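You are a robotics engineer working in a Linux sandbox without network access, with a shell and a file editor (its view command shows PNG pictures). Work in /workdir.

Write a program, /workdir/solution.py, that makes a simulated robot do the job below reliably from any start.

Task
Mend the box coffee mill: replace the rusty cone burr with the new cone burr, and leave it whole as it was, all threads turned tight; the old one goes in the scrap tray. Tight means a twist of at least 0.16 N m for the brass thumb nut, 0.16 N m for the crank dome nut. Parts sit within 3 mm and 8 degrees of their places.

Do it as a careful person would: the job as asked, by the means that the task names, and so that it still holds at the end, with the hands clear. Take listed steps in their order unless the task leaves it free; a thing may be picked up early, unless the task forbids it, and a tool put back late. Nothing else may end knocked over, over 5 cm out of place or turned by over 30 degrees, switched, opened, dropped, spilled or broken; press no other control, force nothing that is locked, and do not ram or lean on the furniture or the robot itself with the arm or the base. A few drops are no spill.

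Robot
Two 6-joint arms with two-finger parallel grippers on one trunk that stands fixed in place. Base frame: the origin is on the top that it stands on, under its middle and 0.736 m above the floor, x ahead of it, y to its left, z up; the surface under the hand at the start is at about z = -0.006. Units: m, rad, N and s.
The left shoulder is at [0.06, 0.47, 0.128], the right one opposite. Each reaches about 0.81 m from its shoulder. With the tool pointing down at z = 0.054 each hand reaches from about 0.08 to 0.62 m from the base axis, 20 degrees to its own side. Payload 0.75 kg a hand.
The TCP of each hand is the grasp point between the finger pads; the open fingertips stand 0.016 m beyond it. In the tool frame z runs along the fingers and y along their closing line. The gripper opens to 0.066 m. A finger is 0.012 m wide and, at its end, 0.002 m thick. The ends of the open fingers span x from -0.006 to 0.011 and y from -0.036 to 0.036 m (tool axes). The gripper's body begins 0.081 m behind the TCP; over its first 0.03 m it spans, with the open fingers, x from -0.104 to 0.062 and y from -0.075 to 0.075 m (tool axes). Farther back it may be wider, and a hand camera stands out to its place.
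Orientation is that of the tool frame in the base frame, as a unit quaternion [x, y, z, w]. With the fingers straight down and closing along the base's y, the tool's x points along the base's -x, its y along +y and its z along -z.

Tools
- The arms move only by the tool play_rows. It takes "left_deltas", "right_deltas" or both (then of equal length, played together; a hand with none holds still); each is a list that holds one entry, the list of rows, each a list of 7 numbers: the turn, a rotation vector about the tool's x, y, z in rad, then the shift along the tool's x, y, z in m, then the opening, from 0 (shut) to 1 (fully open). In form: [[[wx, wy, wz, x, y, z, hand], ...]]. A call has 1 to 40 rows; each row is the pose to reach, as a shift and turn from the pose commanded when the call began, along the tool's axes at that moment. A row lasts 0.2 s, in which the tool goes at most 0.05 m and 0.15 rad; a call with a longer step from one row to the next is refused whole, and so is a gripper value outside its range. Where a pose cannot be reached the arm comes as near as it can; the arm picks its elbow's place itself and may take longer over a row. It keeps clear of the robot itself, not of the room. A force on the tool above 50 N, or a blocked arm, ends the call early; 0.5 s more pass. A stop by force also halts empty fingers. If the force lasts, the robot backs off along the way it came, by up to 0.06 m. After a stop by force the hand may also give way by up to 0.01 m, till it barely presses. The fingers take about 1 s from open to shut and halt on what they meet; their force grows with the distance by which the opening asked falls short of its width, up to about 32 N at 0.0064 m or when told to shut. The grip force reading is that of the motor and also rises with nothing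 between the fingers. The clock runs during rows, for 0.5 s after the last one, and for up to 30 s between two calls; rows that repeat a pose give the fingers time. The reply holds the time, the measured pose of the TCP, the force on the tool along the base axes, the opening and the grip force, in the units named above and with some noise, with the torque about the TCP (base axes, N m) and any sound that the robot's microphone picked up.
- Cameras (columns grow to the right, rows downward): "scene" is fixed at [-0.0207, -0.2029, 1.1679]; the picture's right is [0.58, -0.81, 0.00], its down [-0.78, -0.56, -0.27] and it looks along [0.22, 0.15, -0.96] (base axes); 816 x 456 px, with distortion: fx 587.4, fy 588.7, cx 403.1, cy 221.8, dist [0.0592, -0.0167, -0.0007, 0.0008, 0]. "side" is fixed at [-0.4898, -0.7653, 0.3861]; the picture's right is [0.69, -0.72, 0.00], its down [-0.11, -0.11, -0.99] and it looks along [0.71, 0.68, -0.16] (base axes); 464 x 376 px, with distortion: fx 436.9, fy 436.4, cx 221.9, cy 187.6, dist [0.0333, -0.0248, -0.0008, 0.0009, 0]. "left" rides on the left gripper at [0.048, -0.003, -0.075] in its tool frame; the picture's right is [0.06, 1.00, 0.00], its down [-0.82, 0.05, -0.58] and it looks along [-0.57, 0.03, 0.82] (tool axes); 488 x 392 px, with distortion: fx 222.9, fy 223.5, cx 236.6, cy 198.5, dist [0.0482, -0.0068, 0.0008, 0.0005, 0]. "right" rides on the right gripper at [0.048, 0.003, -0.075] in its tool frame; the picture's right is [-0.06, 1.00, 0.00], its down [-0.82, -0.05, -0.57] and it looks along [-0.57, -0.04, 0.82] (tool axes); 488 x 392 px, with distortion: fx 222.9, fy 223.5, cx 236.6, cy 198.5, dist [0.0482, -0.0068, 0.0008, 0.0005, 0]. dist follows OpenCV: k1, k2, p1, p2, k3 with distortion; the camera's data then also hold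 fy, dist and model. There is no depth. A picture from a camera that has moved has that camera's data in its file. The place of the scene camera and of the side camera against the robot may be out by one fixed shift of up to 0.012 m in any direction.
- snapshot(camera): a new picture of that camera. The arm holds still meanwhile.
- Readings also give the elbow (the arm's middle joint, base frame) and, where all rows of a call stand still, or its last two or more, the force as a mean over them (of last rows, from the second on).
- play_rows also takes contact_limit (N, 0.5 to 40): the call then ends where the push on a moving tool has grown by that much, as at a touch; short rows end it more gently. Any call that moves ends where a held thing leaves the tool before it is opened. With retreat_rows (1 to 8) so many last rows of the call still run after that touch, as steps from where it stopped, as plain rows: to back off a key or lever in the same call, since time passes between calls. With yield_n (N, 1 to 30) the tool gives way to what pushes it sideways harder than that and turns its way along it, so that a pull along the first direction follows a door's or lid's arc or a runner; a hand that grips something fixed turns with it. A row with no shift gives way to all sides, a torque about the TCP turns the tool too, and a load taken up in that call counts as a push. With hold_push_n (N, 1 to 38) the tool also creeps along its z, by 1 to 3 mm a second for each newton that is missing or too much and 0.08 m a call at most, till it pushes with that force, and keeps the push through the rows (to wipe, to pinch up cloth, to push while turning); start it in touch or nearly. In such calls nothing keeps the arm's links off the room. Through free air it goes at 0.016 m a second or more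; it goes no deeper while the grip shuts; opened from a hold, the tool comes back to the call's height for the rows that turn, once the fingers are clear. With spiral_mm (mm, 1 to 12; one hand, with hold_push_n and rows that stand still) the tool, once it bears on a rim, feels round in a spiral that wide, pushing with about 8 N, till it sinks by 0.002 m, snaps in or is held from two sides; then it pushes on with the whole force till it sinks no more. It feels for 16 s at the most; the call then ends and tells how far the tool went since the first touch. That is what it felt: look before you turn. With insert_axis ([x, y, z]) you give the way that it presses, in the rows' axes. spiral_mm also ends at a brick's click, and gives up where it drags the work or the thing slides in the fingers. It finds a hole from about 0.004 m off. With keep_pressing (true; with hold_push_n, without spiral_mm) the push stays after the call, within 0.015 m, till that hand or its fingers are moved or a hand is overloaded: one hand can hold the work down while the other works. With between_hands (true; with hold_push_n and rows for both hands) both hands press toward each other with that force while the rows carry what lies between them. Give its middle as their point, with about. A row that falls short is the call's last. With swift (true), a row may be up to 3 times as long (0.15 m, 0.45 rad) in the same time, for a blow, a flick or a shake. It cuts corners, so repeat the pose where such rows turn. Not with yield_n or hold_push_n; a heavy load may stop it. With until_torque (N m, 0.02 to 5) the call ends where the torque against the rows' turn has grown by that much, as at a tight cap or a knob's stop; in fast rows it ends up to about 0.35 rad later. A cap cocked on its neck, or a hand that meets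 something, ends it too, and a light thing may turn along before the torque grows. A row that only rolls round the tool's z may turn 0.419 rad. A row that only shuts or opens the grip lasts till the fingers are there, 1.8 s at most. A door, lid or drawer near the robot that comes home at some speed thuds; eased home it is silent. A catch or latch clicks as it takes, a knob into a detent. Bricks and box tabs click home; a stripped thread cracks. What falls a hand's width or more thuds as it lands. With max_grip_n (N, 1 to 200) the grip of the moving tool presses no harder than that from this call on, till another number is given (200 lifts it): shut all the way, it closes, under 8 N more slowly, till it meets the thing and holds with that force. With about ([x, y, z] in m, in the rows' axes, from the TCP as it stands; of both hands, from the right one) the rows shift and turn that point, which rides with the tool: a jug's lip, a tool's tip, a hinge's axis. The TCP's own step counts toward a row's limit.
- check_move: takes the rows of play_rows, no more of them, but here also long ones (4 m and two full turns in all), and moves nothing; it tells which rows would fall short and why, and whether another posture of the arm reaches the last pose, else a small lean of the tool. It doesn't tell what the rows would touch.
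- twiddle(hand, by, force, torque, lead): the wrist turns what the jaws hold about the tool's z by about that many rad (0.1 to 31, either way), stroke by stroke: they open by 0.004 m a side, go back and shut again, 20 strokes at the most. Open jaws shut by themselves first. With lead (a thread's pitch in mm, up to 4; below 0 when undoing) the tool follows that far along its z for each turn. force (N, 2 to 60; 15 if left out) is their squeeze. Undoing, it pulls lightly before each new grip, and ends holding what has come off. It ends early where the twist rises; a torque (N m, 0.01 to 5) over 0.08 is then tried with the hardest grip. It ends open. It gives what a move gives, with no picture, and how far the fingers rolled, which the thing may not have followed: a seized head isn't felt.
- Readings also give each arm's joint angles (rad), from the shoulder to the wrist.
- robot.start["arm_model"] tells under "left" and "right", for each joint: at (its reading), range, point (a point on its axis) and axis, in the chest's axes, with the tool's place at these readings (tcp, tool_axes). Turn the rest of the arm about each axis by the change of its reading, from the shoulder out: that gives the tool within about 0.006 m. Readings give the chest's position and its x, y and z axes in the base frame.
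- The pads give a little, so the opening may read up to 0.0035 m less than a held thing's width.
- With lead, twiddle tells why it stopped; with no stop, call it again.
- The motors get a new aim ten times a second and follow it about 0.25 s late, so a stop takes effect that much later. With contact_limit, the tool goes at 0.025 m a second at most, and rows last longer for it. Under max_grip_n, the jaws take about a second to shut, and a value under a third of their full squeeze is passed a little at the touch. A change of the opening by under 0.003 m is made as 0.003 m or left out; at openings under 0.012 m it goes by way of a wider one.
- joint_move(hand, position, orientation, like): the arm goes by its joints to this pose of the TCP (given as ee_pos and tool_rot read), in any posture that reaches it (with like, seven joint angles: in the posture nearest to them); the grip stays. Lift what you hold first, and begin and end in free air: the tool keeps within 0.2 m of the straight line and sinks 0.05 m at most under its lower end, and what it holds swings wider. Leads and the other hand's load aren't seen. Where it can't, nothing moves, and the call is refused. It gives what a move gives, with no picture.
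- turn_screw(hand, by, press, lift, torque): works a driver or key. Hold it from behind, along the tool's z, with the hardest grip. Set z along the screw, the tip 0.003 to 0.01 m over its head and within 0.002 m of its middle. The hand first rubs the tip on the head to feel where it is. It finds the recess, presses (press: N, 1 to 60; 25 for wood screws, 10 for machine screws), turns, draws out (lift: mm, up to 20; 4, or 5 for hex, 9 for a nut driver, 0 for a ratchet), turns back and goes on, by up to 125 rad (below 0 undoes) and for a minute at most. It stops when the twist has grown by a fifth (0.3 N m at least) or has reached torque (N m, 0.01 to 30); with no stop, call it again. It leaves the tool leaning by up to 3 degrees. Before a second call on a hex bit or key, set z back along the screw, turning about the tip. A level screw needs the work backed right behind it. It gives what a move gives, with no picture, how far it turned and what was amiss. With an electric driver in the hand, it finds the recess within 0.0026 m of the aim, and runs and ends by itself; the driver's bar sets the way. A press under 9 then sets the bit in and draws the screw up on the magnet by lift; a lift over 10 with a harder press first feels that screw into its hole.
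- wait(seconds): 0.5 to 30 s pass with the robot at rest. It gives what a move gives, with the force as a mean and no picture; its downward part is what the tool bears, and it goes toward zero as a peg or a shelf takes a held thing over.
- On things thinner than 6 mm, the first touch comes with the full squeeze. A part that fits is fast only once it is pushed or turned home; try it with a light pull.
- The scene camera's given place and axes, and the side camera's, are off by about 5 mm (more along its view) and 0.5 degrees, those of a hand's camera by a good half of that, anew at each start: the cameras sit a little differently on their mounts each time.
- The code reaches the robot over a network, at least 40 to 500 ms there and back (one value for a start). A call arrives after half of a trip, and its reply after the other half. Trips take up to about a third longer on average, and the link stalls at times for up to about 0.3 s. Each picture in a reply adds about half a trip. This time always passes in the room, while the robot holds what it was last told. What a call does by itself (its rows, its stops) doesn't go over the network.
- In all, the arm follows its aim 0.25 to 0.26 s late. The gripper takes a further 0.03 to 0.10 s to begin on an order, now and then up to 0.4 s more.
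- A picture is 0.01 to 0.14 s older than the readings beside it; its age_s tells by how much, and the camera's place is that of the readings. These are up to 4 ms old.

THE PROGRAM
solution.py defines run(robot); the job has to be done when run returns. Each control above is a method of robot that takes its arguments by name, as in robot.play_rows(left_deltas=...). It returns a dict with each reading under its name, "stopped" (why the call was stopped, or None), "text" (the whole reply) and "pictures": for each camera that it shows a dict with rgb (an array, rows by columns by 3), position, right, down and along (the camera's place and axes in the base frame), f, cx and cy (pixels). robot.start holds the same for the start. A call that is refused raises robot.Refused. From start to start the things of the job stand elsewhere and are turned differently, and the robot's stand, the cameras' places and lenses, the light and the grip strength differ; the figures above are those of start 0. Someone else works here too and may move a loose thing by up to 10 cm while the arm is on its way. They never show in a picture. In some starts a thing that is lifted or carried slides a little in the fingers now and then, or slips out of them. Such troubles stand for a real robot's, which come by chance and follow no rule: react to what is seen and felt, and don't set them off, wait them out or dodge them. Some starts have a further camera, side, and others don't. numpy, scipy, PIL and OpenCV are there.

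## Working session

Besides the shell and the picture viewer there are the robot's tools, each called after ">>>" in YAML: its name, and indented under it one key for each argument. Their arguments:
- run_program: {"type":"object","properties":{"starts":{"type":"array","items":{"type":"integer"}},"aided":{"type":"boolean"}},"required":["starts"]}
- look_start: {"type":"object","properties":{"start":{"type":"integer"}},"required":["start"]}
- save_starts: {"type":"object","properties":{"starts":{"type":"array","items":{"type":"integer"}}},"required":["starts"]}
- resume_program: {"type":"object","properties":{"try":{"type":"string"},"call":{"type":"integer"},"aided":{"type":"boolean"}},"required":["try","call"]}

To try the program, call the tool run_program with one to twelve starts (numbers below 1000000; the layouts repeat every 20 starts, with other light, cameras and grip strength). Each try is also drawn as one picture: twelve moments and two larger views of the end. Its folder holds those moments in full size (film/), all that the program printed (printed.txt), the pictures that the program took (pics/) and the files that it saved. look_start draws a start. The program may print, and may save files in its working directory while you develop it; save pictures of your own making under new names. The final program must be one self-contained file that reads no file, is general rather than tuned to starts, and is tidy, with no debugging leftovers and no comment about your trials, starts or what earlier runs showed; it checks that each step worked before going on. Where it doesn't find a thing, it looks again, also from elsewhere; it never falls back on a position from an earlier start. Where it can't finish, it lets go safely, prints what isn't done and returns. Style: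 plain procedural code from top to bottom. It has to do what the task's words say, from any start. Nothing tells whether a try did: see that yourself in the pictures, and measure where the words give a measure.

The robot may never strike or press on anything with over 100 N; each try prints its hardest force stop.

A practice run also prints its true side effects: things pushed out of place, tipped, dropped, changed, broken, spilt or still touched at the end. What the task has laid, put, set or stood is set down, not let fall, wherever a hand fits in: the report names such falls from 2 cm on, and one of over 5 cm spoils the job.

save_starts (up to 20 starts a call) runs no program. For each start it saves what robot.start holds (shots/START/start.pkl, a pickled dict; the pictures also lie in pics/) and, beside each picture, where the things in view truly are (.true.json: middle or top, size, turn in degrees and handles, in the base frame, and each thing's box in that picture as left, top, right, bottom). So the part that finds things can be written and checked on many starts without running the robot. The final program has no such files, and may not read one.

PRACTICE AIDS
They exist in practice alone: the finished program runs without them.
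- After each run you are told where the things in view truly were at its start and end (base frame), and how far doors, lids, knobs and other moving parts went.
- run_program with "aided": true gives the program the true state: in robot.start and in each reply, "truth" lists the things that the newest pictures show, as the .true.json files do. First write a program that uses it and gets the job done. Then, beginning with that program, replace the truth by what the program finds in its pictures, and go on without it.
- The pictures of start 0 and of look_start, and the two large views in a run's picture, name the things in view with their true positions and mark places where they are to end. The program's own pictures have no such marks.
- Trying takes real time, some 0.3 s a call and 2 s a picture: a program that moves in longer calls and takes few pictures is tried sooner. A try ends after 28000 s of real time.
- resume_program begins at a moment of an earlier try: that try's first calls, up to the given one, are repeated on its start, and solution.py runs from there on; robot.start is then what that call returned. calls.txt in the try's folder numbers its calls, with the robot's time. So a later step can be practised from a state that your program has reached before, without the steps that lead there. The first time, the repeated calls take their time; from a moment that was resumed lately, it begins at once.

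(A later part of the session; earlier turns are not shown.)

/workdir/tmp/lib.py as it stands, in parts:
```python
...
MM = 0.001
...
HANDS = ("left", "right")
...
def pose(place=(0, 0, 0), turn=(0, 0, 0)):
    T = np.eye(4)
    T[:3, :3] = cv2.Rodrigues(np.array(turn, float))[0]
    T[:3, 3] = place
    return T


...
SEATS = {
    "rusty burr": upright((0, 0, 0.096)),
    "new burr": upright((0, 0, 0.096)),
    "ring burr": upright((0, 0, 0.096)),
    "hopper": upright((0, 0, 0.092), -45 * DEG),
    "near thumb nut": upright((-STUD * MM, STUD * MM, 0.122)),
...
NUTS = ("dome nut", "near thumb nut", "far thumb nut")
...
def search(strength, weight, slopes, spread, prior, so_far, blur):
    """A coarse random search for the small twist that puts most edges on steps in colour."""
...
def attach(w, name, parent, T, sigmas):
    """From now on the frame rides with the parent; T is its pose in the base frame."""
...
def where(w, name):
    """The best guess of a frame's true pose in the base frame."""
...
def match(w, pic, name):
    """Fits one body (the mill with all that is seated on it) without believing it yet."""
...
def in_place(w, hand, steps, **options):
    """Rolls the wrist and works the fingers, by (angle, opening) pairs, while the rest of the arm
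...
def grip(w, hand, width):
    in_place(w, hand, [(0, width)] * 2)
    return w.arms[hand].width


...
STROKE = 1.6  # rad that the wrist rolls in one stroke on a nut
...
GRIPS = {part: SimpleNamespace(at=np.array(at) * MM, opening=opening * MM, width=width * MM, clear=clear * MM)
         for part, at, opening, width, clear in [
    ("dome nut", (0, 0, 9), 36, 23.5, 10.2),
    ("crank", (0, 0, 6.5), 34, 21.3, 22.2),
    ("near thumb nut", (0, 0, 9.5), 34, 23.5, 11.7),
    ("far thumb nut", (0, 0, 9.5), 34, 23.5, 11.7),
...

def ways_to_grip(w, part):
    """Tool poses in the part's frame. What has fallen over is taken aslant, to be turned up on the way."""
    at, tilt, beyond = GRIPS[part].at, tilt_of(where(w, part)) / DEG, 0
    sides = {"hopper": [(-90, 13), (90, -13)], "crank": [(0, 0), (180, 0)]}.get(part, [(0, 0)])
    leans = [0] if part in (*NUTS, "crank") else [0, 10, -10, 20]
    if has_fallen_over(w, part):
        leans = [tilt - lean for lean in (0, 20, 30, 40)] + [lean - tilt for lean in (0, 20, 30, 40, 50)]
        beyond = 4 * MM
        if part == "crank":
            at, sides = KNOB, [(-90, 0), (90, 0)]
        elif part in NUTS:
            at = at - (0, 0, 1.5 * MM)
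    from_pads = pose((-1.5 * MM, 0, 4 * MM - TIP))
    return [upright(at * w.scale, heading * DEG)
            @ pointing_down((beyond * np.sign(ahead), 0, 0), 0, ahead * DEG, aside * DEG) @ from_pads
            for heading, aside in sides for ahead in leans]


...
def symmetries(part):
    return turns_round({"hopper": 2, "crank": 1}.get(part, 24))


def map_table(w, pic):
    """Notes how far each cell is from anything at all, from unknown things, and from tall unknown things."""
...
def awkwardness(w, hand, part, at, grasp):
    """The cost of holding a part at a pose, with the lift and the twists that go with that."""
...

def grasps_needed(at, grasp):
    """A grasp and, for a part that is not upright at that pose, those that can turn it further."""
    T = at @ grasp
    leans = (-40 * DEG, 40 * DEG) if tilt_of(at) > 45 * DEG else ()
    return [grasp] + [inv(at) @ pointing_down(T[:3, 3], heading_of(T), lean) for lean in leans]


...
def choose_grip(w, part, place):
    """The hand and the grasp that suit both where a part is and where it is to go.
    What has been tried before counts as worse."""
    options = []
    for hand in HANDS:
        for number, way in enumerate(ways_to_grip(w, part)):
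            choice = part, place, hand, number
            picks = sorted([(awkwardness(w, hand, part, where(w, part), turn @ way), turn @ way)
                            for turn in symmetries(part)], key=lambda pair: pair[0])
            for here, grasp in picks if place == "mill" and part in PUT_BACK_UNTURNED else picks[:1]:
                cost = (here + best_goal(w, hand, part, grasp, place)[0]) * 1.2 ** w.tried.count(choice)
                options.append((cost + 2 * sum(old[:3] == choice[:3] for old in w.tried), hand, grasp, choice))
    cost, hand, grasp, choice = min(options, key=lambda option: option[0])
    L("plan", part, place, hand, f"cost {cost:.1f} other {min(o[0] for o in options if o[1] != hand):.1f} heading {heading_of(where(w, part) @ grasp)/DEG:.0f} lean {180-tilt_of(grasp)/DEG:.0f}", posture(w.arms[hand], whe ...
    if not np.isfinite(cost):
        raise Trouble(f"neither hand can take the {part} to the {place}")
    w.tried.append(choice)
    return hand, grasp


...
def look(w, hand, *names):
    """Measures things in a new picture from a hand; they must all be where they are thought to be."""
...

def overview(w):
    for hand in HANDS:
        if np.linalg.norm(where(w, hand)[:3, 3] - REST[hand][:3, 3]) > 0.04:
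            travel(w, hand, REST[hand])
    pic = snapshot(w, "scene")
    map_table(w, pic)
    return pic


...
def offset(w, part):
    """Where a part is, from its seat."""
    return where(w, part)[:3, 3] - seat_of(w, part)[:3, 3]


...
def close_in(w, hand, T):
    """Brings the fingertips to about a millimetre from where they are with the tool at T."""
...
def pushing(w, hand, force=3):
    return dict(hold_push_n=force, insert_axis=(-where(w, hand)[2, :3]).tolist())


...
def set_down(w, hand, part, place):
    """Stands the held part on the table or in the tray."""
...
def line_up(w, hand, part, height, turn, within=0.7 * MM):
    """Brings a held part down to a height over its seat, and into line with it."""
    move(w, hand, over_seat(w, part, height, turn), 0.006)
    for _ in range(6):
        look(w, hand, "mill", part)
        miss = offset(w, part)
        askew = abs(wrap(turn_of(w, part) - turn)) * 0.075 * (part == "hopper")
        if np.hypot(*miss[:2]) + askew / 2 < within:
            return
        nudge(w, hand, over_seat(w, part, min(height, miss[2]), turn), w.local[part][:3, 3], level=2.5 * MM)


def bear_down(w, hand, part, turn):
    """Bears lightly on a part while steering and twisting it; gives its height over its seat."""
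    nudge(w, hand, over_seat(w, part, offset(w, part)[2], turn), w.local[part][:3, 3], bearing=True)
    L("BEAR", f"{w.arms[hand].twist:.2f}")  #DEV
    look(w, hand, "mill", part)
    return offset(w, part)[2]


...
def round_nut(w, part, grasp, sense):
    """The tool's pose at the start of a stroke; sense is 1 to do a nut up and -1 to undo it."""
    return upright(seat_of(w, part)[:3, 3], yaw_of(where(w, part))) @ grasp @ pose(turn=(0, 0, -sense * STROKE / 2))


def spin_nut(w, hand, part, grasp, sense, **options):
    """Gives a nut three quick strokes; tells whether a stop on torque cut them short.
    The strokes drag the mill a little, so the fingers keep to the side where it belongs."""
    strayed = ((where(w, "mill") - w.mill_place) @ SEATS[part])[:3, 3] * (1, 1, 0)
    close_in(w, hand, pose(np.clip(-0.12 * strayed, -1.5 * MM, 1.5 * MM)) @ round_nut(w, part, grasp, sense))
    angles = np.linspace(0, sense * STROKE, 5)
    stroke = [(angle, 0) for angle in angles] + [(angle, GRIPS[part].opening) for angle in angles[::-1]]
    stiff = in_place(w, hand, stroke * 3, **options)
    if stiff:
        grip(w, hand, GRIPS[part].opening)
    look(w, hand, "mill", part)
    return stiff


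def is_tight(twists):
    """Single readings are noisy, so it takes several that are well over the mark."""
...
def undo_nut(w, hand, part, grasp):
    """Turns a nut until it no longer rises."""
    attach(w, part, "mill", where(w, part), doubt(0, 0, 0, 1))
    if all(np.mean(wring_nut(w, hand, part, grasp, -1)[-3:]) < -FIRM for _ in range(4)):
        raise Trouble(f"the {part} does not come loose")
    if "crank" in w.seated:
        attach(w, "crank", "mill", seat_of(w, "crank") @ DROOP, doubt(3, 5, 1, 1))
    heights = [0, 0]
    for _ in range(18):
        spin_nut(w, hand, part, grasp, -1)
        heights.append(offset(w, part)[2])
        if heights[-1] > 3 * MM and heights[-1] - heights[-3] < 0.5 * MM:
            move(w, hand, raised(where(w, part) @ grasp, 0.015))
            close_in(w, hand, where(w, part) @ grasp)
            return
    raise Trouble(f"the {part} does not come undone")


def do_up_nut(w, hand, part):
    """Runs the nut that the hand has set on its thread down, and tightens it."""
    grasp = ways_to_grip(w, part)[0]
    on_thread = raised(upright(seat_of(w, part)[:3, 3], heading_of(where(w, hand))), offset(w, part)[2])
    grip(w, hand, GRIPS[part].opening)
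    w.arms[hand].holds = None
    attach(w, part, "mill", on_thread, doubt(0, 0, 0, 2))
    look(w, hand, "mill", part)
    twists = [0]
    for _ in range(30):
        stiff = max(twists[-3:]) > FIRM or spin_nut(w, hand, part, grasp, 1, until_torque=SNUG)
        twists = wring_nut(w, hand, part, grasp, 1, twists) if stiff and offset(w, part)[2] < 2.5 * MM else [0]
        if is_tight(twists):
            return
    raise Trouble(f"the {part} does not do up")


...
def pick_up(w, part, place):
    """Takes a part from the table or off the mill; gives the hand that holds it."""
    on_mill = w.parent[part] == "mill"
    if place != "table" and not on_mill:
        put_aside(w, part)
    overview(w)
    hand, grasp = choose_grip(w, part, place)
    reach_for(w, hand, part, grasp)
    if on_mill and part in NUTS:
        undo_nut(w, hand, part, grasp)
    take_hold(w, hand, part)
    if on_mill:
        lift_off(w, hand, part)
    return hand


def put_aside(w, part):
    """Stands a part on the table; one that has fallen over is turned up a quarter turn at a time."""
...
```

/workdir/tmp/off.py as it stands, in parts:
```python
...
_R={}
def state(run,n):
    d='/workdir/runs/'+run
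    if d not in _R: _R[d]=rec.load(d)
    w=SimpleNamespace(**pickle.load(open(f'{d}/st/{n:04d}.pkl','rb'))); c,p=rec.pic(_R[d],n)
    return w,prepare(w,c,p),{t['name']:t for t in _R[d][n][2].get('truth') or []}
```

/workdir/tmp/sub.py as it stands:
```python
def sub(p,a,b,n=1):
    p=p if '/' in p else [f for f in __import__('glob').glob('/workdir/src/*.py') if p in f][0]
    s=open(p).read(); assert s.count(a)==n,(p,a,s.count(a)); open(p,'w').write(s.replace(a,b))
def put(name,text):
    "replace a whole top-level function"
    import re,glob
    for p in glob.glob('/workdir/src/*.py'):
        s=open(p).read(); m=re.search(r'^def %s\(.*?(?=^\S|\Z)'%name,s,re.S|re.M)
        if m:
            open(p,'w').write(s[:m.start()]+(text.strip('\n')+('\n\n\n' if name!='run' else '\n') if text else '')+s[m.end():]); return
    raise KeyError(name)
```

```bash
cd /workdir && cat dev/hooks.py | head -120; ls runs | tail -22; cat tmp/sum.sh; cat tmp/first.py | head -40
```

```text
# ======================= DEV HOOKS
import os as _os, pickle as _pk, time as _tm, traceback as _tb
np.set_printoptions(suppress=True, linewidth=200, precision=1)
_D = SimpleNamespace(f=None, n=0, t=0, truth={}, w=None, pic=None, rec=None)
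def L(*a):
    print(f"[{_D.n} {_D.t:.0f}s]", *a, file=_D.f, flush=True)
_NM = {"mill": "box coffee mill", "rusty burr": "rusty cone burr", "new burr": "new cone burr", "ring burr": "ring burr", "hopper": "bean hopper", "near thumb nut": "brass thumb nut", "far thumb nut": "brass thumb nut", "crank": "mill crank", "dome nut": "crank dome nut", "tray": "scrap tray"}
_CE = {"mill": (0, 0, 94.2), "rusty burr": (0, 0, 15.5), "new burr": (0, 0, 15.5), "ring burr": (0, 0, 11), "hopper": (0, 0, 33.2), "near thumb nut": (0, 0, 7), "far thumb nut": (0, 0, 7), "crank": (45.5, 0, 19.5), "dome nut": (0, 0, 9.25), "tray": (0, 0, 13.5)}
def fmt(T):
    return f"{T[:3,3]*1000} yaw {yaw_of(T)/DEG:.1f} lean {T[:2,2]/DEG}" + (" FLIP" if T[2,2] < 0 else "")
def tru(w, name):
    c = _D.truth.get(_NM.get(name))
    if not c or name not in w.parent: return ""
    p = apply(where(w, name), np.array(_CE[name]) * MM * w.scale)
    t = min(c, key=lambda t: np.linalg.norm(t["centre"] - p))
    return f"| est-true {(p - t['centre'])*1000} tyaw {t['yaw']} ttilt {t['tilt']}"
class _Rob:
    def __init__(s, r):
        s.r = r; s.start = r.start; s.Refused = r.Refused; s.note(r.start)
    def note(s, rep):
        new = {}
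        for t in rep.get("truth") or []: new.setdefault(t["name"], []).append(t)
        if new: _D.truth = new
        _D.t = rep.get("time_s", _D.t)
    def __getattr__(s, k):
        def call(**a):
            try: rep = getattr(s.r, k)(**a)
            except s.r.Refused as e:
                L("REFUSED", k, e); raise
            _D.n += 1; s.note(rep)
            _pk.dump((k, a, {x: (y if x != "pictures" else {c: {**p, "rgb": cv2.imencode(".png", p["rgb"], [cv2.IMWRITE_PNG_COMPRESSION, 1])[1]} for c, p in y.items()}) for x, y in rep.items()}), _D.rec); _D.rec.flush()
            if k != "snapshot":
                h = a.get("hand") or ("right" if "right_deltas" in a else "left")
                ex = {x: y for x, y in rep.items() if y and not x.startswith(("left_", "right_", "chest", "stops so far", "time_s", "text", "truth", "pictures")) and "joints allow" not in x}
                rows = a.get(h + "_deltas", [[]])[0]
                L("  .", k, h[0], len(rows), np.array(rows[-1][:6]) * [57.3, 57.3, 57.3, 1e3, 1e3, 1e3] if rows else "", {x: y for x, y in a.items() if "deltas" not in x and x != "hand"} or "", "p", np.array(rep.get(h + "_ee_pos", [0])) * 1000, "F", rep.get(h + "_ft_force"), "Tz", rep.get(h + "_ft_torque", [0])[-1], "w", rep.get(h + "_gripper_width"), "q6", rep.get(h + "_joint angles", [0])[-1], "!" + str(ex)[:150] if ex else "")
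            return rep
        return call
def _flush():
    pic = _D.pic
    if pic is None: return
    im = cv2.resize((255 * (pic["rgb"][..., ::-1] / 255.) ** .7).astype(np.uint8), None, fx=2, fy=2, interpolation=cv2.INTER_CUBIC)
    for P, hit in pic.get("marks", [])[-4:]:
        for p, h in zip(project(pic, P), hit):
            cv2.circle(im, (int(p[0] * 2 + 1), int(p[1] * 2 + 1)), 1, (0, 255, 0) if h > .25 else (255, 0, 255), -1)
    cv2.imwrite(f"ov/{pic['n']:04d}_{pic['camera'][0]}.jpg", im, [cv2.IMWRITE_JPEG_QUALITY, 88]); _D.pic = None
_snapshot = snapshot
def snapshot(w, camera):
    _flush(); _D.w = w; pic = _snapshot(w, camera); pic["n"] = _D.n; _D.pic = pic
    _pk.dump({k: v for k, v in vars(w).items() if k not in ("robot", "room", "to_unknown", "to_tall", "by_wall")}, open(f"st/{_D.n:04d}.pkl", "wb"))
    return pic
def _tracked(w, pic, name, fits, jumped, ok):
    f = fits[int(jumped)]; st = f.update[2]
    rel = f"rel {twist(inv(seat_of(w, name)) @ upright((0, 0, 0), 0) @ where(w, name))[2]/DEG:.1f}d {offset(w, name) * 1000} tilt {tilt_of(where(w, name))/DEG:.1f}" if name in SEATS and "mill" in w.parent and np.hypot(*offset(w, name)[:2]) < 0.03 else fmt(where(w, name))
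    L("see" if w is _D.w else "guess", pic["camera"][0], name, "OK" if ok else "NO", f"JUMP({fits[0].share:.2f})" * int(jumped), f"{f.share:.2f} chi {np.sqrt(st@np.linalg.solve(f.update[1], st)):.1f}", st * [57.3, 57.3, 57.3, 1e3, 1e3, 1e3] if jumped else "", rel, f"s {w.scale:.3f}" if name == "mill" else "", tru(w, name))
def _wrap(name):
    fn = globals().get(name)
    if fn is None: return
    def g(w, *a, **k):
        L(">>", name, *[x for x in a if isinstance(x, (str, float, int))]); r = fn(w, *a, **k)
        if name == "calibrate_camera": L("<<", r)
        return r
    globals()[name] = g
for _n in "calibrate_camera survey find put_aside scrap fit_part screw_on find_again clear_hands take_hold undo_nut do_up_nut wring_nut feel_for_pin lift_off set_down slide_on get_past_ledge let_go recover confirm".split(): _wrap(_n)
STEPS = [(a, globals()[b.__name__], c) for a, b, c in STEPS]
def load_world(robot, path):
    w = SimpleNamespace(**_pk.load(open(path, "rb"))); w.robot = robot; w.views = getattr(w, "views", []); w.last_seen = getattr(w, "last_seen", {})
    m = _os.path.dirname(path) + "/map.pkl"
    if _os.path.exists(m): w.room, w.to_unknown, w.to_tall, w.by_wall = (*_pk.load(open(m, "rb")), GRID[..., 0] > 0.6)[:4]; _pk.dump((w.room, w.to_unknown, w.to_tall, w.by_wall), open("st/map.pkl", "wb"))
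    w.mill_place = getattr(w, "mill_place", where(w, "mill"))
    _D.w = w; take_readings(w, robot.start); return w
_map_table = map_table
def map_table(w, pic):
    _map_table(w, pic); _pk.dump((w.room, w.to_unknown, w.to_tall, w.by_wall), open("st/map.pkl", "wb"))
_run = run
def run(robot):
    _os.makedirs("ov", exist_ok=True); _os.makedirs("st", exist_ok=True); cv2.setNumThreads(1)
    _D.f = open("log.txt", "w"); _D.rec = open("rec.pkl", "wb"); _pk.dump(robot.start, _D.rec); t = _tm.time(); c = _tm.process_time()
    try: _run(_Rob(robot))
    except Exception:
        L(_tb.format_exc()); print("CRASH", _tb.format_exc().splitlines()[-1])
    _flush(); L("real", _tm.time() - t, "cpu", _tm.process_time() - c)
def T_(name):
    return [(t["centre"], t["foot_top_z"], t["yaw"], t["tilt"]) for t in _D.truth.get(_NM[name], [])]
043_start41
044_start40
045_start66
045_start69
045_start72
045_start73
045_start74
045_start75
045_start77
045_start78
046_start80
046_start81
046_start82
046_start83
046_start84
046_start85
046_start86
046_start87
046_start88
046_start89
046_start90
046_start91
#!/bin/bash
# sum.sh 031
for d in /workdir/runs/$1_*; do echo "== $(basename $d) $(tail -1 $d/log.txt | cut -c1-26) $(grep -c 'out of reach' $d/log.txt) oor; plans $(grep '] plan' $d/log.txt | sed 's/.* \([lr]\)[a-z]* cost \([0-9inf]*\).* lean \([0-9]*\) .*/\1\2\/\3/; s/\/0$//' | tr '\n' ' ')"
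grep TROUBLE $d/log.txt | sed "s/ [0-9]*s\] TROUBLE//; s/'attempt', //; s/'//g" | cut -c1-170
awk '/>> (get_past_ledge|feel_for_pin)/{printf " | %s:", $6} /BEAR/{printf "b"} /spiral_mm/{printf "s"} />> do_up_nut/{u=1} />> (undo_nut|screw_on|fit_part)/{u=0} /RECHECK/{u=1;printf " | RE"} u&&/until_torque/{printf (/stopped/?"!":".")} u&&/twists/{sub(/.*twists/,""); gsub(/\.[0-9]*/,""); gsub(/ +/," "); sub(/\[ ?0 /,"["); sub(/ \]/,"]"); printf "%s",$0}' $d/log.txt; echo; done
import sys,glob,re
for r in sys.argv[1:]:
  for d in sorted(glob.glob(f'/workdir/runs/{r}_*')):
    out=[];cur=None
    for l in open(d+'/log.txt'):
        m=re.search(r'>> do_up_nut \w+ (.*)',l)
        if m: cur=m[1].strip(); out.append([cur[:1]]); z=None; continue
        if not cur: continue
        m=re.search(r'play_rows \w (\d+) .* p \[\s*\S+\s+\S+\s+([^\]\s]+)',l)
        if m:
            if m[1]=='30' and len(out[-1])<3: out[-1].append(f'(dz{float(m[2])-z:+.0f})')
            z=float(m[2])
        m=re.search(r'see . %s (OK|NO).*rel \S+ \[\s*\S+\s+\S+\s+([^\]\s]+)'%cur,l)
        if m:
            out[-1].append(m[2] if m[1]=='OK' else 'X')
            if len(out[-1])>5: cur=None
    print(d[-2:],' | '.join(' '.join(o) for o in out))
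```

```bash
cd /workdir && cat > tmp/spir.py <<'X'
import sys,glob,re,pickle,numpy as np
for r in sys.argv[1:]:
  for d in sorted(glob.glob(f'/workdir/runs/{r}_*')):
    L=open(d+'/log.txt').read().splitlines(); cur=None; out=[]
    for i,l in enumerate(L):
        m=re.search(r'>> feel_for_pin \w+ (\w+)',l)
        if m: cur=m[1]
        if 'spiral_mm' in l:
            t=lambda s:int(re.match(r'\[\d+ (\d+)s',s)[1])
            dt=t(l)-t(L[i-1])
            mb=[x for x in L[i-8:i] if ' mill OK' in x][-1:]; ma=[x for x in L[i:i+4] if ' mill OK' in x][:1]
            P=lambda s:np.array(re.findall(r'\[([-\d\. ]+)\] yaw',s)[0].split(),float)
            dm=np.linalg.norm((P(ma[0])-P(mb[0]))[:2]) if ma and mb else -1
            pa=[x for x in L[i:i+4] if ' rel ' in x][:1]
            o=np.array(re.findall(r'rel \S+ \[([-\d\. ]+)\]',pa[0])[0].split(),float) if pa else np.zeros(3)
            out.append(f"{cur[0]} {dt}s m{dm:.0f} o{np.hypot(*o[:2]):.1f} h{o[2]:.1f}")
    print(d[-2:],' | '.join(out))
X
python3 tmp/spir.py 045 046; grep -h spiral_mm runs/046_*/log.txt | sed 's/.*!//' | sed 's/[0-9.]\+/N/g' | cut -c1-160 | sort | uniq -c | sort -rn | head
```

```text
66 n 8s m0 o1.7 h7.2 | f 18s m4 o2.0 h4.9 | c 4s m1 o0.7 h0.6 | d 18s m1 o2.0 h6.8
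69 n 7s m1 o1.2 h6.4 | f 18s m2 o0.3 h4.3 | c 9s m1 o2.2 h3.2 | d 14s m2 o0.9 h5.7
72 n 7s m1 o1.7 h7.1 | f 5s m0 o0.5 h6.3 | c 20s m2 o3.3 h0.8 | d 17s m0 o0.1 h7.3
73 n 8s m1 o1.7 h7.6 | f 6s m0 o1.4 h7.2 | c 20s m1 o0.3 h-0.4 | d 18s m1 o1.1 h7.3
74 n 7s m1 o2.0 h6.3 | f 5s m0 o1.6 h5.7 | c 7s m1 o1.3 h2.1 | d 18s m2 o0.4 h6.2
75 n 8s m1 o1.4 h5.7 | f 11s m0 o1.4 h5.8 | c 8s m1 o2.8 h4.1 | d 18s m2 o1.3 h5.3
77 n 11s m0 o2.0 h7.4 | f 7s m1 o1.3 h6.6 | c 15s m1 o3.0 h3.8 | d 19s m1 o1.0 h7.1
78 n 6s m0 o1.8 h8.2 | f 9s m1 o1.2 h7.4 | c 19s m0 o1.0 h2.0 | d 18s m0 o0.5 h7.6
80 n 6s m1 o1.5 h7.7 | f 18s m2 o0.5 h7.4
81 n 18s m2 o1.5 h8.1 | f 6s m1 o1.4 h7.4 | c 5s m0 o3.1 h4.0 | d 18s m3 o0.3 h7.7
82 n 13s m0 o1.4 h7.2 | f 8s m0 o0.5 h6.6 | c 7s m1 o0.6 h2.6 | d 18s m1 o1.7 h7.4
83 n 18s m3 o15.5 h0.0 | n 10s m2 o1.8 h6.5 | f 5s m1 o0.1 h5.2 | c 5s m1 o0.5 h1.2 | d 18s m2 o0.4 h7.0
84 n 7s m0 o1.3 h5.9 | f 18s m4 o1.1 h5.7 | c 4s m2 o0.7 h-0.3 | d 18s m0 o0.8 h6.1
85 n 9s m1 o2.1 h5.4 | f 19s m1 o1.3 h4.0 | c 20s m3 o2.0 h1.9 | d 18s m0 o0.2 h4.9
86 n 7s m1 o1.5 h6.3 | f 18s m4 o0.8 h4.6 | c 19s m1 o0.7 h0.9 | d 18s m2 o0.5 h6.4
87 n 7s m1 o1.4 h5.7 | f 9s m1 o0.8 h5.3 | c 19s m2 o5.2 h0.3 | c 19s m1 o12.0 h-3.7 | c 20s m2 o0.4 h0.1 | d 17s m1 o7.5 h5.8 | d 8s m1 o0.6 h5.6
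88 n 6s m1 o1.6 h7.4 | f 18s m2 o1.0 h6.6 | c 8s m0 o2.5 h3.5 | d 8s m0 o0.3 h7.2
89 n 7s m0 o1.6 h5.9 | f 20s m1 o18.0 h0.8 | f 6s m1 o1.6 h5.9 | c 21s m2 o9.1 h0.7 | c 12s m0 o8.9 h24.7 | c 15s m1 o10.7 h4.8 | c 13s m1 o11.6 h24.6 | c 10s m1 o9.5 h14.3 | c 21s m0 o0.4 h-0.1 | d 18s m1 o0.4 h6.4
90 n 19s m2 o0.5 h5.9 | f 18s m4 o0.6 h5.1 | c 20s m2 o1.4 h0.4 | d 18s m3 o0.2 h6.5
91 n 15s m0 o1.8 h7.6 | f 8s m1 o0.3 h7.4 | c 9s m2 o1.6 h1.9 | d 17s m0 o1.2 h7.7
     16 {'stopped': 'stopped in row N (right hand): it sank and bears again, or is held from two sides; the commanded pose is now the measured one', 'the righ
     14 {'stopped': 'stopped in row N (left hand): it sank and bears again, or is held from two sides; the commanded pose is now the measured one', 'the left 
      5 {'the right tool went since the first touch': [N, -N, -N]}
      5 {'the left tool went since the first touch': [N, N, -N]}
      4 {'the left tool went since the first touch': [N, -N, -N]}
      2 {'the right tool went since the first touch': [N, N, -N]}
      2 {'the right tool went since the first touch': [-N, N, -N]}
      2 {'the right tool went since the first touch': [-N, -N, -N]}
      2 {'the left tool went since the first touch': [-N, N, -N]}
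      1 {'the right tool went since the first touch': [N, N, N]}
```

```bash
cd /workdir && cat > tmp/ed.py <<'X'
from sub import *
put('spin_nut','''
def spin_nut(w, hand, part, grasp, sense, **options):
    """Gives a nut three quick strokes; tells whether a stop on torque cut them short.
    The strokes drag the mill a little, so the fingers close a bit to the side where it belongs."""
    aim = round_nut(w, part, grasp, sense)
    strayed = aim[:3, 1] @ ((where(w, "mill") - w.mill_place) @ SEATS[part])[:3, 3]
    close_in(w, hand, aim @ pose((0.7 * MM, np.clip(-0.12 * strayed, -1.5 * MM, 1.5 * MM), 0)))
    angles = np.linspace(0, sense * STROKE, 5)
    stroke = [(angle, 0) for angle in angles] + [(angle, GRIPS[part].opening) for angle in angles[::-1]]
    stiff = in_place(w, hand, stroke * 3, **options)
    if stiff:
        grip(w, hand, GRIPS[part].opening)
    look(w, hand, "mill", part)
    return stiff
''')
sub('80_','''offset(w, part)[2])
    grip(w, hand, GRIPS[part].opening)
    w.arms[hand].holds = None
    attach(w, part, "mill", on_thread''','''offset(w, part)[2])
    in_place(w, hand, [(STROKE / 4, 0), (STROKE / 2, 0)], **pushing(w, hand))
    grip(w, hand, GRIPS[part].opening)
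    w.arms[hand].holds = None
    attach(w, part, "mill", on_thread''')
sub('80_','''"""Runs the nut that the hand has set on its thread down, and tightens it."""''','''"""Starts the nut that the hand has set on its thread, runs it down and tightens it."""''')
sub('80_','''        look(w, hand, "mill", part)
        miss = offset(w, part)
        if miss[2] > top - 2''','''        look(w, hand, "mill", part)
        if 3 * MM < np.hypot(*offset(w, part)[:2]) < 0.01:
            bear_down(w, hand, part, turn)
        miss = offset(w, part)
        if miss[2] > top - 2''')
X
cd tmp && python3 ed.py; cd ..; grep -n '^\[\(59[4-9]\|60[0-9]\|61[0-9]\|62[0-9]\|63[0-9]\) ' runs/046_start80/log.txt | cut -d: -f2- | cut -c1-210 | grep -v '  \. play_rows [lr] [0-9][0-9] .*NOPE' | head -70; ls runs/046_start80/film
```

```text
[594 1174s] see r mill OK  0.47 chi 0.7  [167.8  61.7  -3.6] yaw 2.4 lean [0. 0.] s 1.058 
[594 1174s] see r far thumb nut OK  0.60 chi 0.4  rel -15.2d [-0.3 -0.7 12.5] tilt 0.1  
[595 1175s]   . play_rows r 1 [ 0.   0.2 -0.2  0.  -1.6  3.8]  p [225.5   9.9 156.8] F [-3.1, -7.4, -4.3] Tz -0.04 w 0.0244 q6 -1.143 
[596 1175s] see r mill OK  0.46 chi 0.5  [167.6  61.6  -3.6] yaw 2.3 lean [0. 0.] s 1.058 
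[596 1175s] see r far thumb nut OK  0.60 chi 0.3  rel -14.9d [-0.2 -0.5 13.1] tilt 0.1  
[597 1193s]   . play_rows r 2 [0. 0. 0. 0. 0. 0.] {'spiral_mm': 3, 'hold_push_n': 4, 'insert_axis': [0.018645128268355207, 0.004848010727568185, 0.99981441077024]} p [226.3  12.6 151. ] F [2.5, 0.3, 16.0] Tz 0.
[598 1193s] see r mill OK  0.51 chi 3.5  [169.   63.6  -3.7] yaw 1.9 lean [0. 0.] s 1.058 
[598 1193s] see r far thumb nut OK  0.57 chi 2.2  rel -15.2d [0.4 0.3 7.4] tilt 1.0  
[598 1193s] >> do_up_nut right far thumb nut
[599 1196s]   . play_rows r 2 [0. 0. 0. 0. 0. 0.]  p [226.4  12.1 150.9] F [-1.8, -6.0, -1.6] Tz -0.01 w 0.0344 q6 -1.127 
[600 1196s] see r mill OK  0.50 chi 1.6  [169.3  64.   -3.6] yaw 1.8 lean [0. 0.] s 1.058 
[600 1196s] see r far thumb nut OK  0.54 chi 0.8  rel 135.2d [-0.   0.   7.5] tilt 0.0  
[601 1198s]   . play_rows r 6 [ -0.1  -0.1 -45.8  -0.8  -1.    2. ]  p [223.8  16.2 140.9] F [1.0, -3.1, 1.3] Tz -0.05 w 0.0344 q6 -1.925 
[602 1199s]   . play_rows r 1 [ -1.9   0.3   0.6   4.6   3.7 -21.6]  p [223.   14.5 153.1] F [-2.0, -8.1, -3.9] Tz 0.01 w 0.0344 q6 -1.93 
[603 1200s]   . play_rows r 2 [1.3 0.2 1.1 2.7 3.6 1.1]  p [228.4  12.9 148.4] F [4.4, 16.2, 2.6] Tz 0.04 w 0.0344 q6 -1.927 
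[604 1201s]   . play_rows r 1 [-1.9 -1.2 -0.2 -3.2 -0.4 14.5]  p [225.2  11.8 144.4] F [0.6, 0.4, 1.7] Tz 0.03 w 0.0344 q6 -1.927 
[605 1201s]   . play_rows r 1 [ 1.2  1.2  0.   3.1 -1.3 -7.1]  p [226.9  10.8 144.4] F [-1.9, -6.7, -3.1] Tz 0.0 w 0.0344 q6 -1.927 
[606 1202s]   . play_rows r 1 [ 0.4 -0.3  0.  -1.2 -1.4  0.4]  p [227.6  13.6 144.4] F [2.3, 8.1, 2.8] Tz 0.01 w 0.0344 q6 -1.927 
[607 1213s]   . play_rows r 30 [0. 0. 0. 0. 0. 0.] {'until_torque': 0.08} p [227.2  14.4 146.7] F [2.0, 5.6, 0.8] Tz 0.0 w 0.0336 q6 -1.915 !{'heard': 'thud'}
[608 1213s] see r mill OK  0.61 chi 2.5  [169.7  64.4  -3.6] yaw 1.9 lean [0. 0.] s 1.058 
[608 1213s] see r far thumb nut NO  0.01 chi 0.5  rel 135.2d [-0.   0.   7.6] tilt 0.0  
[608 1213s] TROUBLE the far thumb nut is not where it was expected ['attempt', 'screw_on', 'do_up_nut', 'spin_nut', 'look']
[608 1213s] >> recover far thumb nut
[608 1213s] >> clear_hands
[609 1222s]   . play_rows r 40 [   0.6    2.7  177.1   16.3  444.4 -182.4]  p [ 253.  -433.   326.6] F [4.4, 1.6, 4.9] Tz -0.01 w 0.0336 q6 0.108 
[610 1224s]   . play_rows r 4 [ 0.   0.   5.5  8.  -7.   2.8]  p [ 245.  -441.9  322.3] F [3.9, 1.5, 4.7] Tz 0.01 w 0.0336 q6 0.169 
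[611 1224s] >> find_again mill
[612 1230s]   . play_rows l 24 [   0.2   -5.   100.3   74.1 -373.4   33.1]  p [178.5  78.9 259. ] F [-2.8, 9.6, -5.7] Tz 0.01 w 0.066 q6 -0.438 
[613 1230s] see l mill OK  0.65 chi 0.7  [168.9  64.8  -3.6] yaw 1.5 lean [0. 0.] s 1.058 
[613 1230s] >> find_again far thumb nut
[614 1233s]   . play_rows l 9 [ 0.6  0.1 19.4 -8.4 82.7  0.6]  p [258.3  56.4 264.3] F [-6.3, 12.8, -7.4] Tz 0.0 w 0.066 q6 -0.942 
[615 1233s] see l mill OK  0.75 chi 1.4  [169.2  64.8  -3.6] yaw 1.6 lean [0. 0.] s 1.058 
[615 1233s] see l far thumb nut NO  0.06 chi 0.9  rel 135.2d [-0.  0.  6.] tilt 0.0  
[616 1239s]   . play_rows l 27 [ -0.2  -0.9 -99.7 -69.5 -57.2  -6.7]  p [172.5  22.5 263.9] F [-2.7, 13.0, -5.5] Tz -0.05 w 0.066 q6 0.988 
[617 1239s] see l mill OK  0.73 chi 0.7  [169.2  64.6  -3.6] yaw 1.6 lean [0. 0.] s 1.058 
[617 1239s] see l far thumb nut NO  0.02 chi 0.2  rel 135.2d [-0.  0.  6.] tilt 0.0  
[618 1245s]   . play_rows l 23 [ -3.1   3.4 -20.6  72.7 427.5 -48.1]  p [247.7 449.2 318.2] F [5.1, -1.4, 3.9] Tz 0.04 w 0.066 q6 0.164 
[619 1250s]   . play_rows r 22 [  -0.8   -0.8 -100.    15.9  401.8   52.1]  p [238.4 -40.9 265.8] F [-4.5, -11.8, -6.8] Tz 0.01 w 0.0656 q6 -0.539 
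[620 1250s] see r mill OK  0.61 chi 0.7  [169.3  64.7  -3.6] yaw 1.7 lean [0. 0.] s 1.058 
[620 1250s] see r far thumb nut NO  0.03 chi 0.3  rel 135.2d [-0.   0.   7.6] tilt 0.0  
[620 1250s] >> find far thumb nut
[620 1250s] >> confirm far thumb nut
[621 1254s]   . play_rows r 17 [ -0.5   0.2  60.3 -24.6  51.7  29.8]  p [184.8 -25.4 236.3] F [-3.3, -10.1, -4.5] Tz 0.04 w 0.0656 q6 0.623 
[622 1254s] see r far thumb nut OK  0.50 chi 0.1  [355.5 -12.6  -3.6] yaw 0.0 lean [0. 0.]  
[623 1261s]   . play_rows r 23 [   1.4   -0.1   40.3  216.9 -362.2  -87.7]  p [ 241.  -443.5  319.8] F [4.4, 1.6, 4.5] Tz -0.04 w 0.0656 q6 0.18 
[624 1268s]   . play_rows l 30 [  21.8  -26.5   81.2  -84.2 -433.5  260.7]  p [340.2  33.5  39.1] F [1.9, -1.0, 4.5] Tz -0.11 w 0.066 q6 -0.78 
[625 1268s] lies [355.3 -12.   -3.5] yaw 0.0 lean [0. 0.] 1.44 view -80 30 []
[626 1274s]   . play_rows l 20 [ 9.9  0.2 17.  -3.2 19.1  2.2]  p [364.1  31.4  38.9] F [1.2, -1.5, 3.8] Tz -0.12 w 0.066 q6 -1.236 
[627 1274s] lies [355.6 -12.3  -3.6] yaw 0.0 lean [0. 0.] 2.22 view -100 30 []
[627 1274s] see l far thumb nut OK  0.46 chi 0.8  [356.  -11.8  -2.2] yaw 0.0 lean [0. 0.]  
[627 1274s] >> screw_on far thumb nut
[627 1274s] >> put_aside far thumb nut
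[628 1281s]   . play_rows l 30 [ -27.1   23.4 -100.4  210.5 -191.8 -432.9]  p [245.4 450.9 317.5] F [5.4, -0.8, 4.7] Tz -0.06 w 0.066 q6 0.164 
[629 1281s] plan far thumb nut mill left cost 74.4 other 87.5 heading 150 lean 0 (array([ 1. ,  0.9,  0.9, -0. ,  1.4, -2.6]), np.float64(0.0))
[630 1291s]   . play_rows l 40 [ -11.   -14.   177.4  -83.4 -317.5   -8.4]  p [334.4 137.3 306.5] F [-7.0, 7.9, -6.2] Tz 0.01 w 0.034 q6 -2.196 
[631 1294s]   . play_rows l 14 [  4.1  -5.7  33.4 -20.  133.6 215.7]  p [355.5 -16.9  93.1] F [9.1, -16.0, 2.5] Tz 0.0 w 0.034 q6 -2.628 
[632 1294s] see l far thumb nut NO  0.17 chi 0.6  [356.  -11.8  -2.2] yaw 0.0 lean [0. 0.]  
[632 1294s] TROUBLE the far thumb nut is not where it was expected ['attempt', 'screw_on', 'pick_up', 'reach_for', 'look']
[632 1294s] >> recover far thumb nut
[632 1294s] >> clear_hands
[633 1303s]   . play_rows l 40 [   1.6    2.  -155.1 -236.4 -322.4 -230. ]  p [299.6 377.2 332.1] F [6.6, -3.7, 5.4] Tz -0.07 w 0.034 q6 -0.572 
[634 1307s]   . play_rows l 14 [  0.1   3.7 -56.6  88.   -5.4  12.1]  p [245.3 448.2 318.2] F [6.0, -1.1, 5.3] Tz -0.02 w 0.034 q6 0.185 
[635 1307s] >> find_again mill
[636 1312s]   . play_rows l 21 [   1.5   -4.9   81.5   84.2 -372.4   30. ]  p [167.3  80.3 261.2] F [-3.0, 9.8, -5.0] Tz 0.0 w 0.066 q6 -0.072 
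[637 1312s] see l mill OK  0.72 chi 1.0  [169.6  64.8  -3.6] yaw 1.6 lean [0. 0.] s 1.057 
[637 1312s] >> find_again far thumb nut
[637 1312s] >> find far thumb nut
[637 1312s] >> confirm far thumb nut
[638 1316s]   . play_rows l 14 [  0.    0.  -40.1 -78.7 126.9 128. ]  p [314.5  20.  129.8] F [8.7, -16.8, 1.7] Tz -0.02 w 0.066 q6 0.382 
[639 1316s] see l far thumb nut OK  0.59 chi 0.1  [355.6 -12.7  -3.7] yaw 0.0 lean [0. 0.]  
00_0s.png
01_77s.png
02_149s.png
03_273s.png
04_391s.png
05_616s.png
06_831s.png
07_965s.png
08_1145s.png
09_1282s.png
10_1447s.png
11_1531s.png
```

```bash
cd /workdir/runs/046_start80 && python3 -c "
import cv2,numpy as np
a=cv2.imread('ov/0629_s.jpg'); b=cv2.imread('ov/0632_l.jpg'); c=cv2.imread('ov/0639_l.jpg'); d=cv2.imread('ov/0627_l.jpg')
f=lambda im:cv2.resize(im,(560,450))
a=a[100:700,400:1150]
cv2.imwrite('/workdir/tmp/v.jpg',np.vstack([np.hstack([f(a),f(b)]),np.hstack([f(c),f(d)])]))"
```

```text
(no output)
```

View /workdir/tmp/v.jpg

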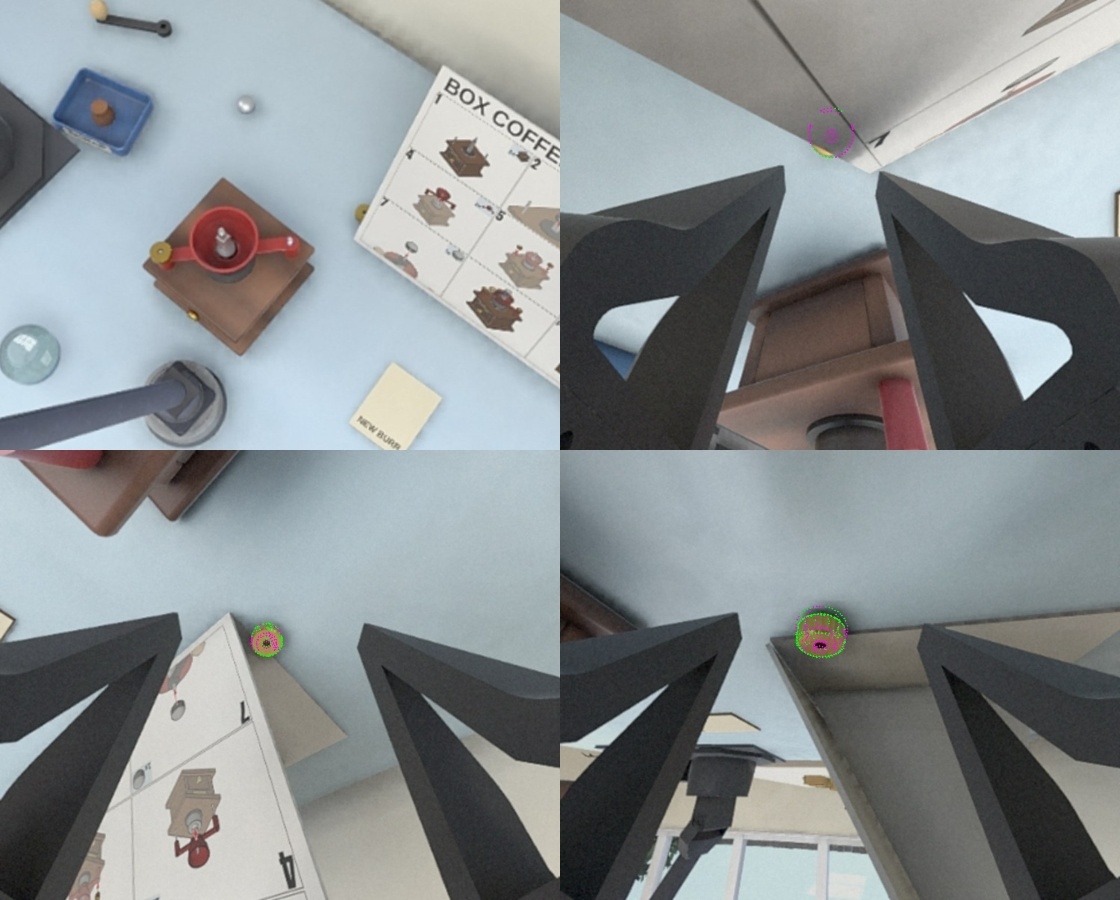

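```bash
cd /workdir && cat > tmp/ed.py <<'X'
from sub import *
sub('70_','''def ways_to_grip(w, part):
    """Tool poses in the part's frame. What has fallen over is taken aslant, to be turned up on the way."""''','''def ways_to_grip(w, part, only_shifted=False):
    """Tool poses in the part's frame. What is only shifted on the table may be taken aslant,
    and what has fallen over must be, to be turned up on the way."""''')
sub('70_','''    leans = [0] if part in (*NUTS, "crank") else [0, 10, -10, 20]
''','''    leans = [0, 20, -20, 35, -35] if only_shifted else [0] if part in (*NUTS, "crank") else [0, 10, -10, 20]
''')
sub('70_','''enumerate(ways_to_grip(w, part)):''','''enumerate(ways_to_grip(w, part, place == w.parent[part] == "table")):''')
sub('70_','''def grasps_needed(''','''def is_hemmed_in(w, part):
    grasps = [turn @ way for way in ways_to_grip(w, part) for turn in symmetries(part)]
    return all(awkwardness(w, hand, part, where(w, part), grasp) > 30 for hand in HANDS for grasp in grasps)


def grasps_needed(''')
sub('90_','''    if place != "table" and not on_mill:
        put_aside(w, part)
    overview(w)
''','''    overview(w)
    if place != "table" and not on_mill:
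        put_aside(w, part)
        if is_hemmed_in(w, part):
            set_down(w, pick_up(w, part, "table"), part, "table")
''')
X
cd tmp && python3 ed.py; cat ../src/*.py > lib.py; cat off.py; cat e4.py | head -50
```

```text
import pickle,time,rec,lib
from lib import *
np.set_printoptions(suppress=True,precision=1,linewidth=200)
lib.L=print; lib.fmt=fmt=lambda T:f"{T[:3,3]*1000} yaw {yaw_of(T)/DEG:.0f} tilt {tilt_of(T)/DEG:.0f}"
lib._tracked=lambda w,pic,name,fits,j,ok: print('  track',name,[round(f.share,2) for f in fits],j,ok,fmt(where(w,name)))
_R={}
def state(run,n):
    d='/workdir/runs/'+run
    if d not in _R: _R[d]=rec.load(d)
    w=SimpleNamespace(**pickle.load(open(f'{d}/st/{n:04d}.pkl','rb'))); c,p=rec.pic(_R[d],n)
    return w,prepare(w,c,p),{t['name']:t for t in _R[d][n][2].get('truth') or []}
from off import *
import sys
S=pickle.load(open('shots.pkl','rb')); C=pickle.load(open('close.pkl','rb'))
region = (np.linalg.norm(GRID, axis=2) > 0.06) & (GRID[..., 0] > -0.4 * np.abs(GRID[..., 1]))
def judge(w,pic,p,reg):
    m=patch_merit(w,pic,'new burr',0)*reg*(level_under(w,'new burr',GRID)==0); near=np.linalg.norm(GRID-p[:2],axis=2)<0.035
    o=np.unravel_index((m*~near).argmax(),m.shape)
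    return (m*near).max(),m[o],GRID[o]*1000
if 's' in sys.argv[1]:
  R=[]
  for s,(w,pic,T) in S.items():
    map_table(w,pic); R.append((s,*judge(w,pic,np.array(T['new cone burr']['centre']),region&~w.by_wall)))
  print('true',np.percentile([r[1] for r in R],[0,5,10,25,50])*100,'false',np.percentile([r[2] for r in R],[50,75,90,100])*100)
  for r in sorted(R,key=lambda r:r[1]/r[2])[:8]: print('  ',r[0],f'{r[1]:.2f} {r[2]:.2f}',r[3])
if 'c' in sys.argv[1]:
  R=[(run[-2:],n,t,*judge(w,pic,p,region&(np.linalg.norm(GRID-p[:2],axis=2)<0.13))) for run,n,t,p,w,pic in C]
  print('close true',*[f'{r[0]}:{r[3]:.2f}' for r in sorted(R,key=lambda r:r[3]) if r[2]])
  print('close false',*[f'{r[0]}:{x:.2f}' for x,r in sorted([(max(r[4],r[3]*(not r[2])),r) for r in R],key=lambda a:-a[0])[:14]])
```

```bash
cd /workdir/tmp && export OMP_NUM_THREADS=1 && cat > e5.py <<'X'
from off import *
import glob,re,off
for d in sorted(glob.glob('/workdir/runs/04[56]_*')):
    run=d.split('/')[-1]; out=[]
    for l in open(d+'/log.txt'):
        m=re.match(r'\[(\d+) \d+s\] plan (.*) mill ',l)
        if m:
            w,pic,_=state(run,int(m[1])); map_table(w,pic); part=m[2]
            grasps = [turn @ way for way in ways_to_grip(w, part) for turn in symmetries(part)]
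            out.append(f"{part[:3]}{min(awkwardness(w, hand, part, where(w, part), g) for hand in HANDS for g in grasps):.0f}")
    print(run,*out,flush=True); off._R.clear()
w,pic,_=state('046_start80',629); map_table(w,pic); w.tried=[]
for i in range(4):
    t=time.time(); choose_grip(w,'far thumb nut','table'); print(time.time()-t)
X
python3 e5.py
```

```text
045_start66 new1 new1 rin3 hop2 nea1 far1 cra1 cra1 dom0
045_start69 new4 rin2 hop4 nea0 far1 cra2 dom1
045_start72 new17 rin6 hop7 nea1 far9 cra3 dom0
045_start73 new6 rin1 hop3 nea1 far2 cra1 cra6 dom0
045_start74 new4 rin3 hop2 nea1 far1 cra0 dom0
045_start75 new4 rin5 hop6 nea8 nea12 far2 cra4 dom0
045_start77 new6 rin7 hop6 nea1 far1 far1 cra0 dom0
045_start78 new2 rin4 hop4 nea7 far3 cra1 dom1
046_start80 new4 rin2 hop2 nea2 far1 far62 far62 far61 far59 far62
046_start81 new3 rin4 hop4 nea7 far1 cra1 dom1
046_start82 new9 new4 rin1 hop1 nea0 far1 cra0 dom0
046_start83 new19 rin3 hop3 nea2 nea32 far1 cra0 dom0
046_start84 new2 rin5 hop1 nea1 far1 cra0 dom0
046_start85 new4 rin3 hop6 hop3 nea1 far1 far21 cra0 dom0
046_start86 new2 rin5 hop2 nea1 nea7 far1 cra0 dom0
046_start87 new5 rin4 hop6 nea2 far1 cra3 cra1 dom1
046_start88 new3 rin3 hop2 nea0 far7 cra1 dom0
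046_start89 new5 rin11 hop6 nea1 far2 cra3 cra5 dom0
046_start90 new11 rin4 rin4 hop5 nea0 far1 cra1 dom0
046_start91 new5 rin1 hop2 nea1 far0 cra0 dom7
plan far thumb nut table left cost 20.9 other 46.5 heading -75 lean 35 (array([ 0.9,  0.5,  1.6,  0.5,  0.4, -0.8]), np.float64(0.0))
2.267266273498535
plan far thumb nut table left cost 23.6 other 46.5 heading 75 lean 35 (array([0.8, 0.7, 1.4, 0.7, 0.8, 1.7]), np.float64(0.0))
2.2445030212402344
plan far thumb nut table left cost 29.1 other 46.5 heading -75 lean 35 (array([ 0.9,  0.5,  1.6,  0.5,  0.4, -0.8]), np.float64(0.0))
2.2293784618377686
plan far thumb nut table left cost 31.9 other 46.5 heading 75 lean 35 (array([0.8, 0.7, 1.4, 0.7, 0.8, 1.7]), np.float64(0.0))
2.2269506454467773
```

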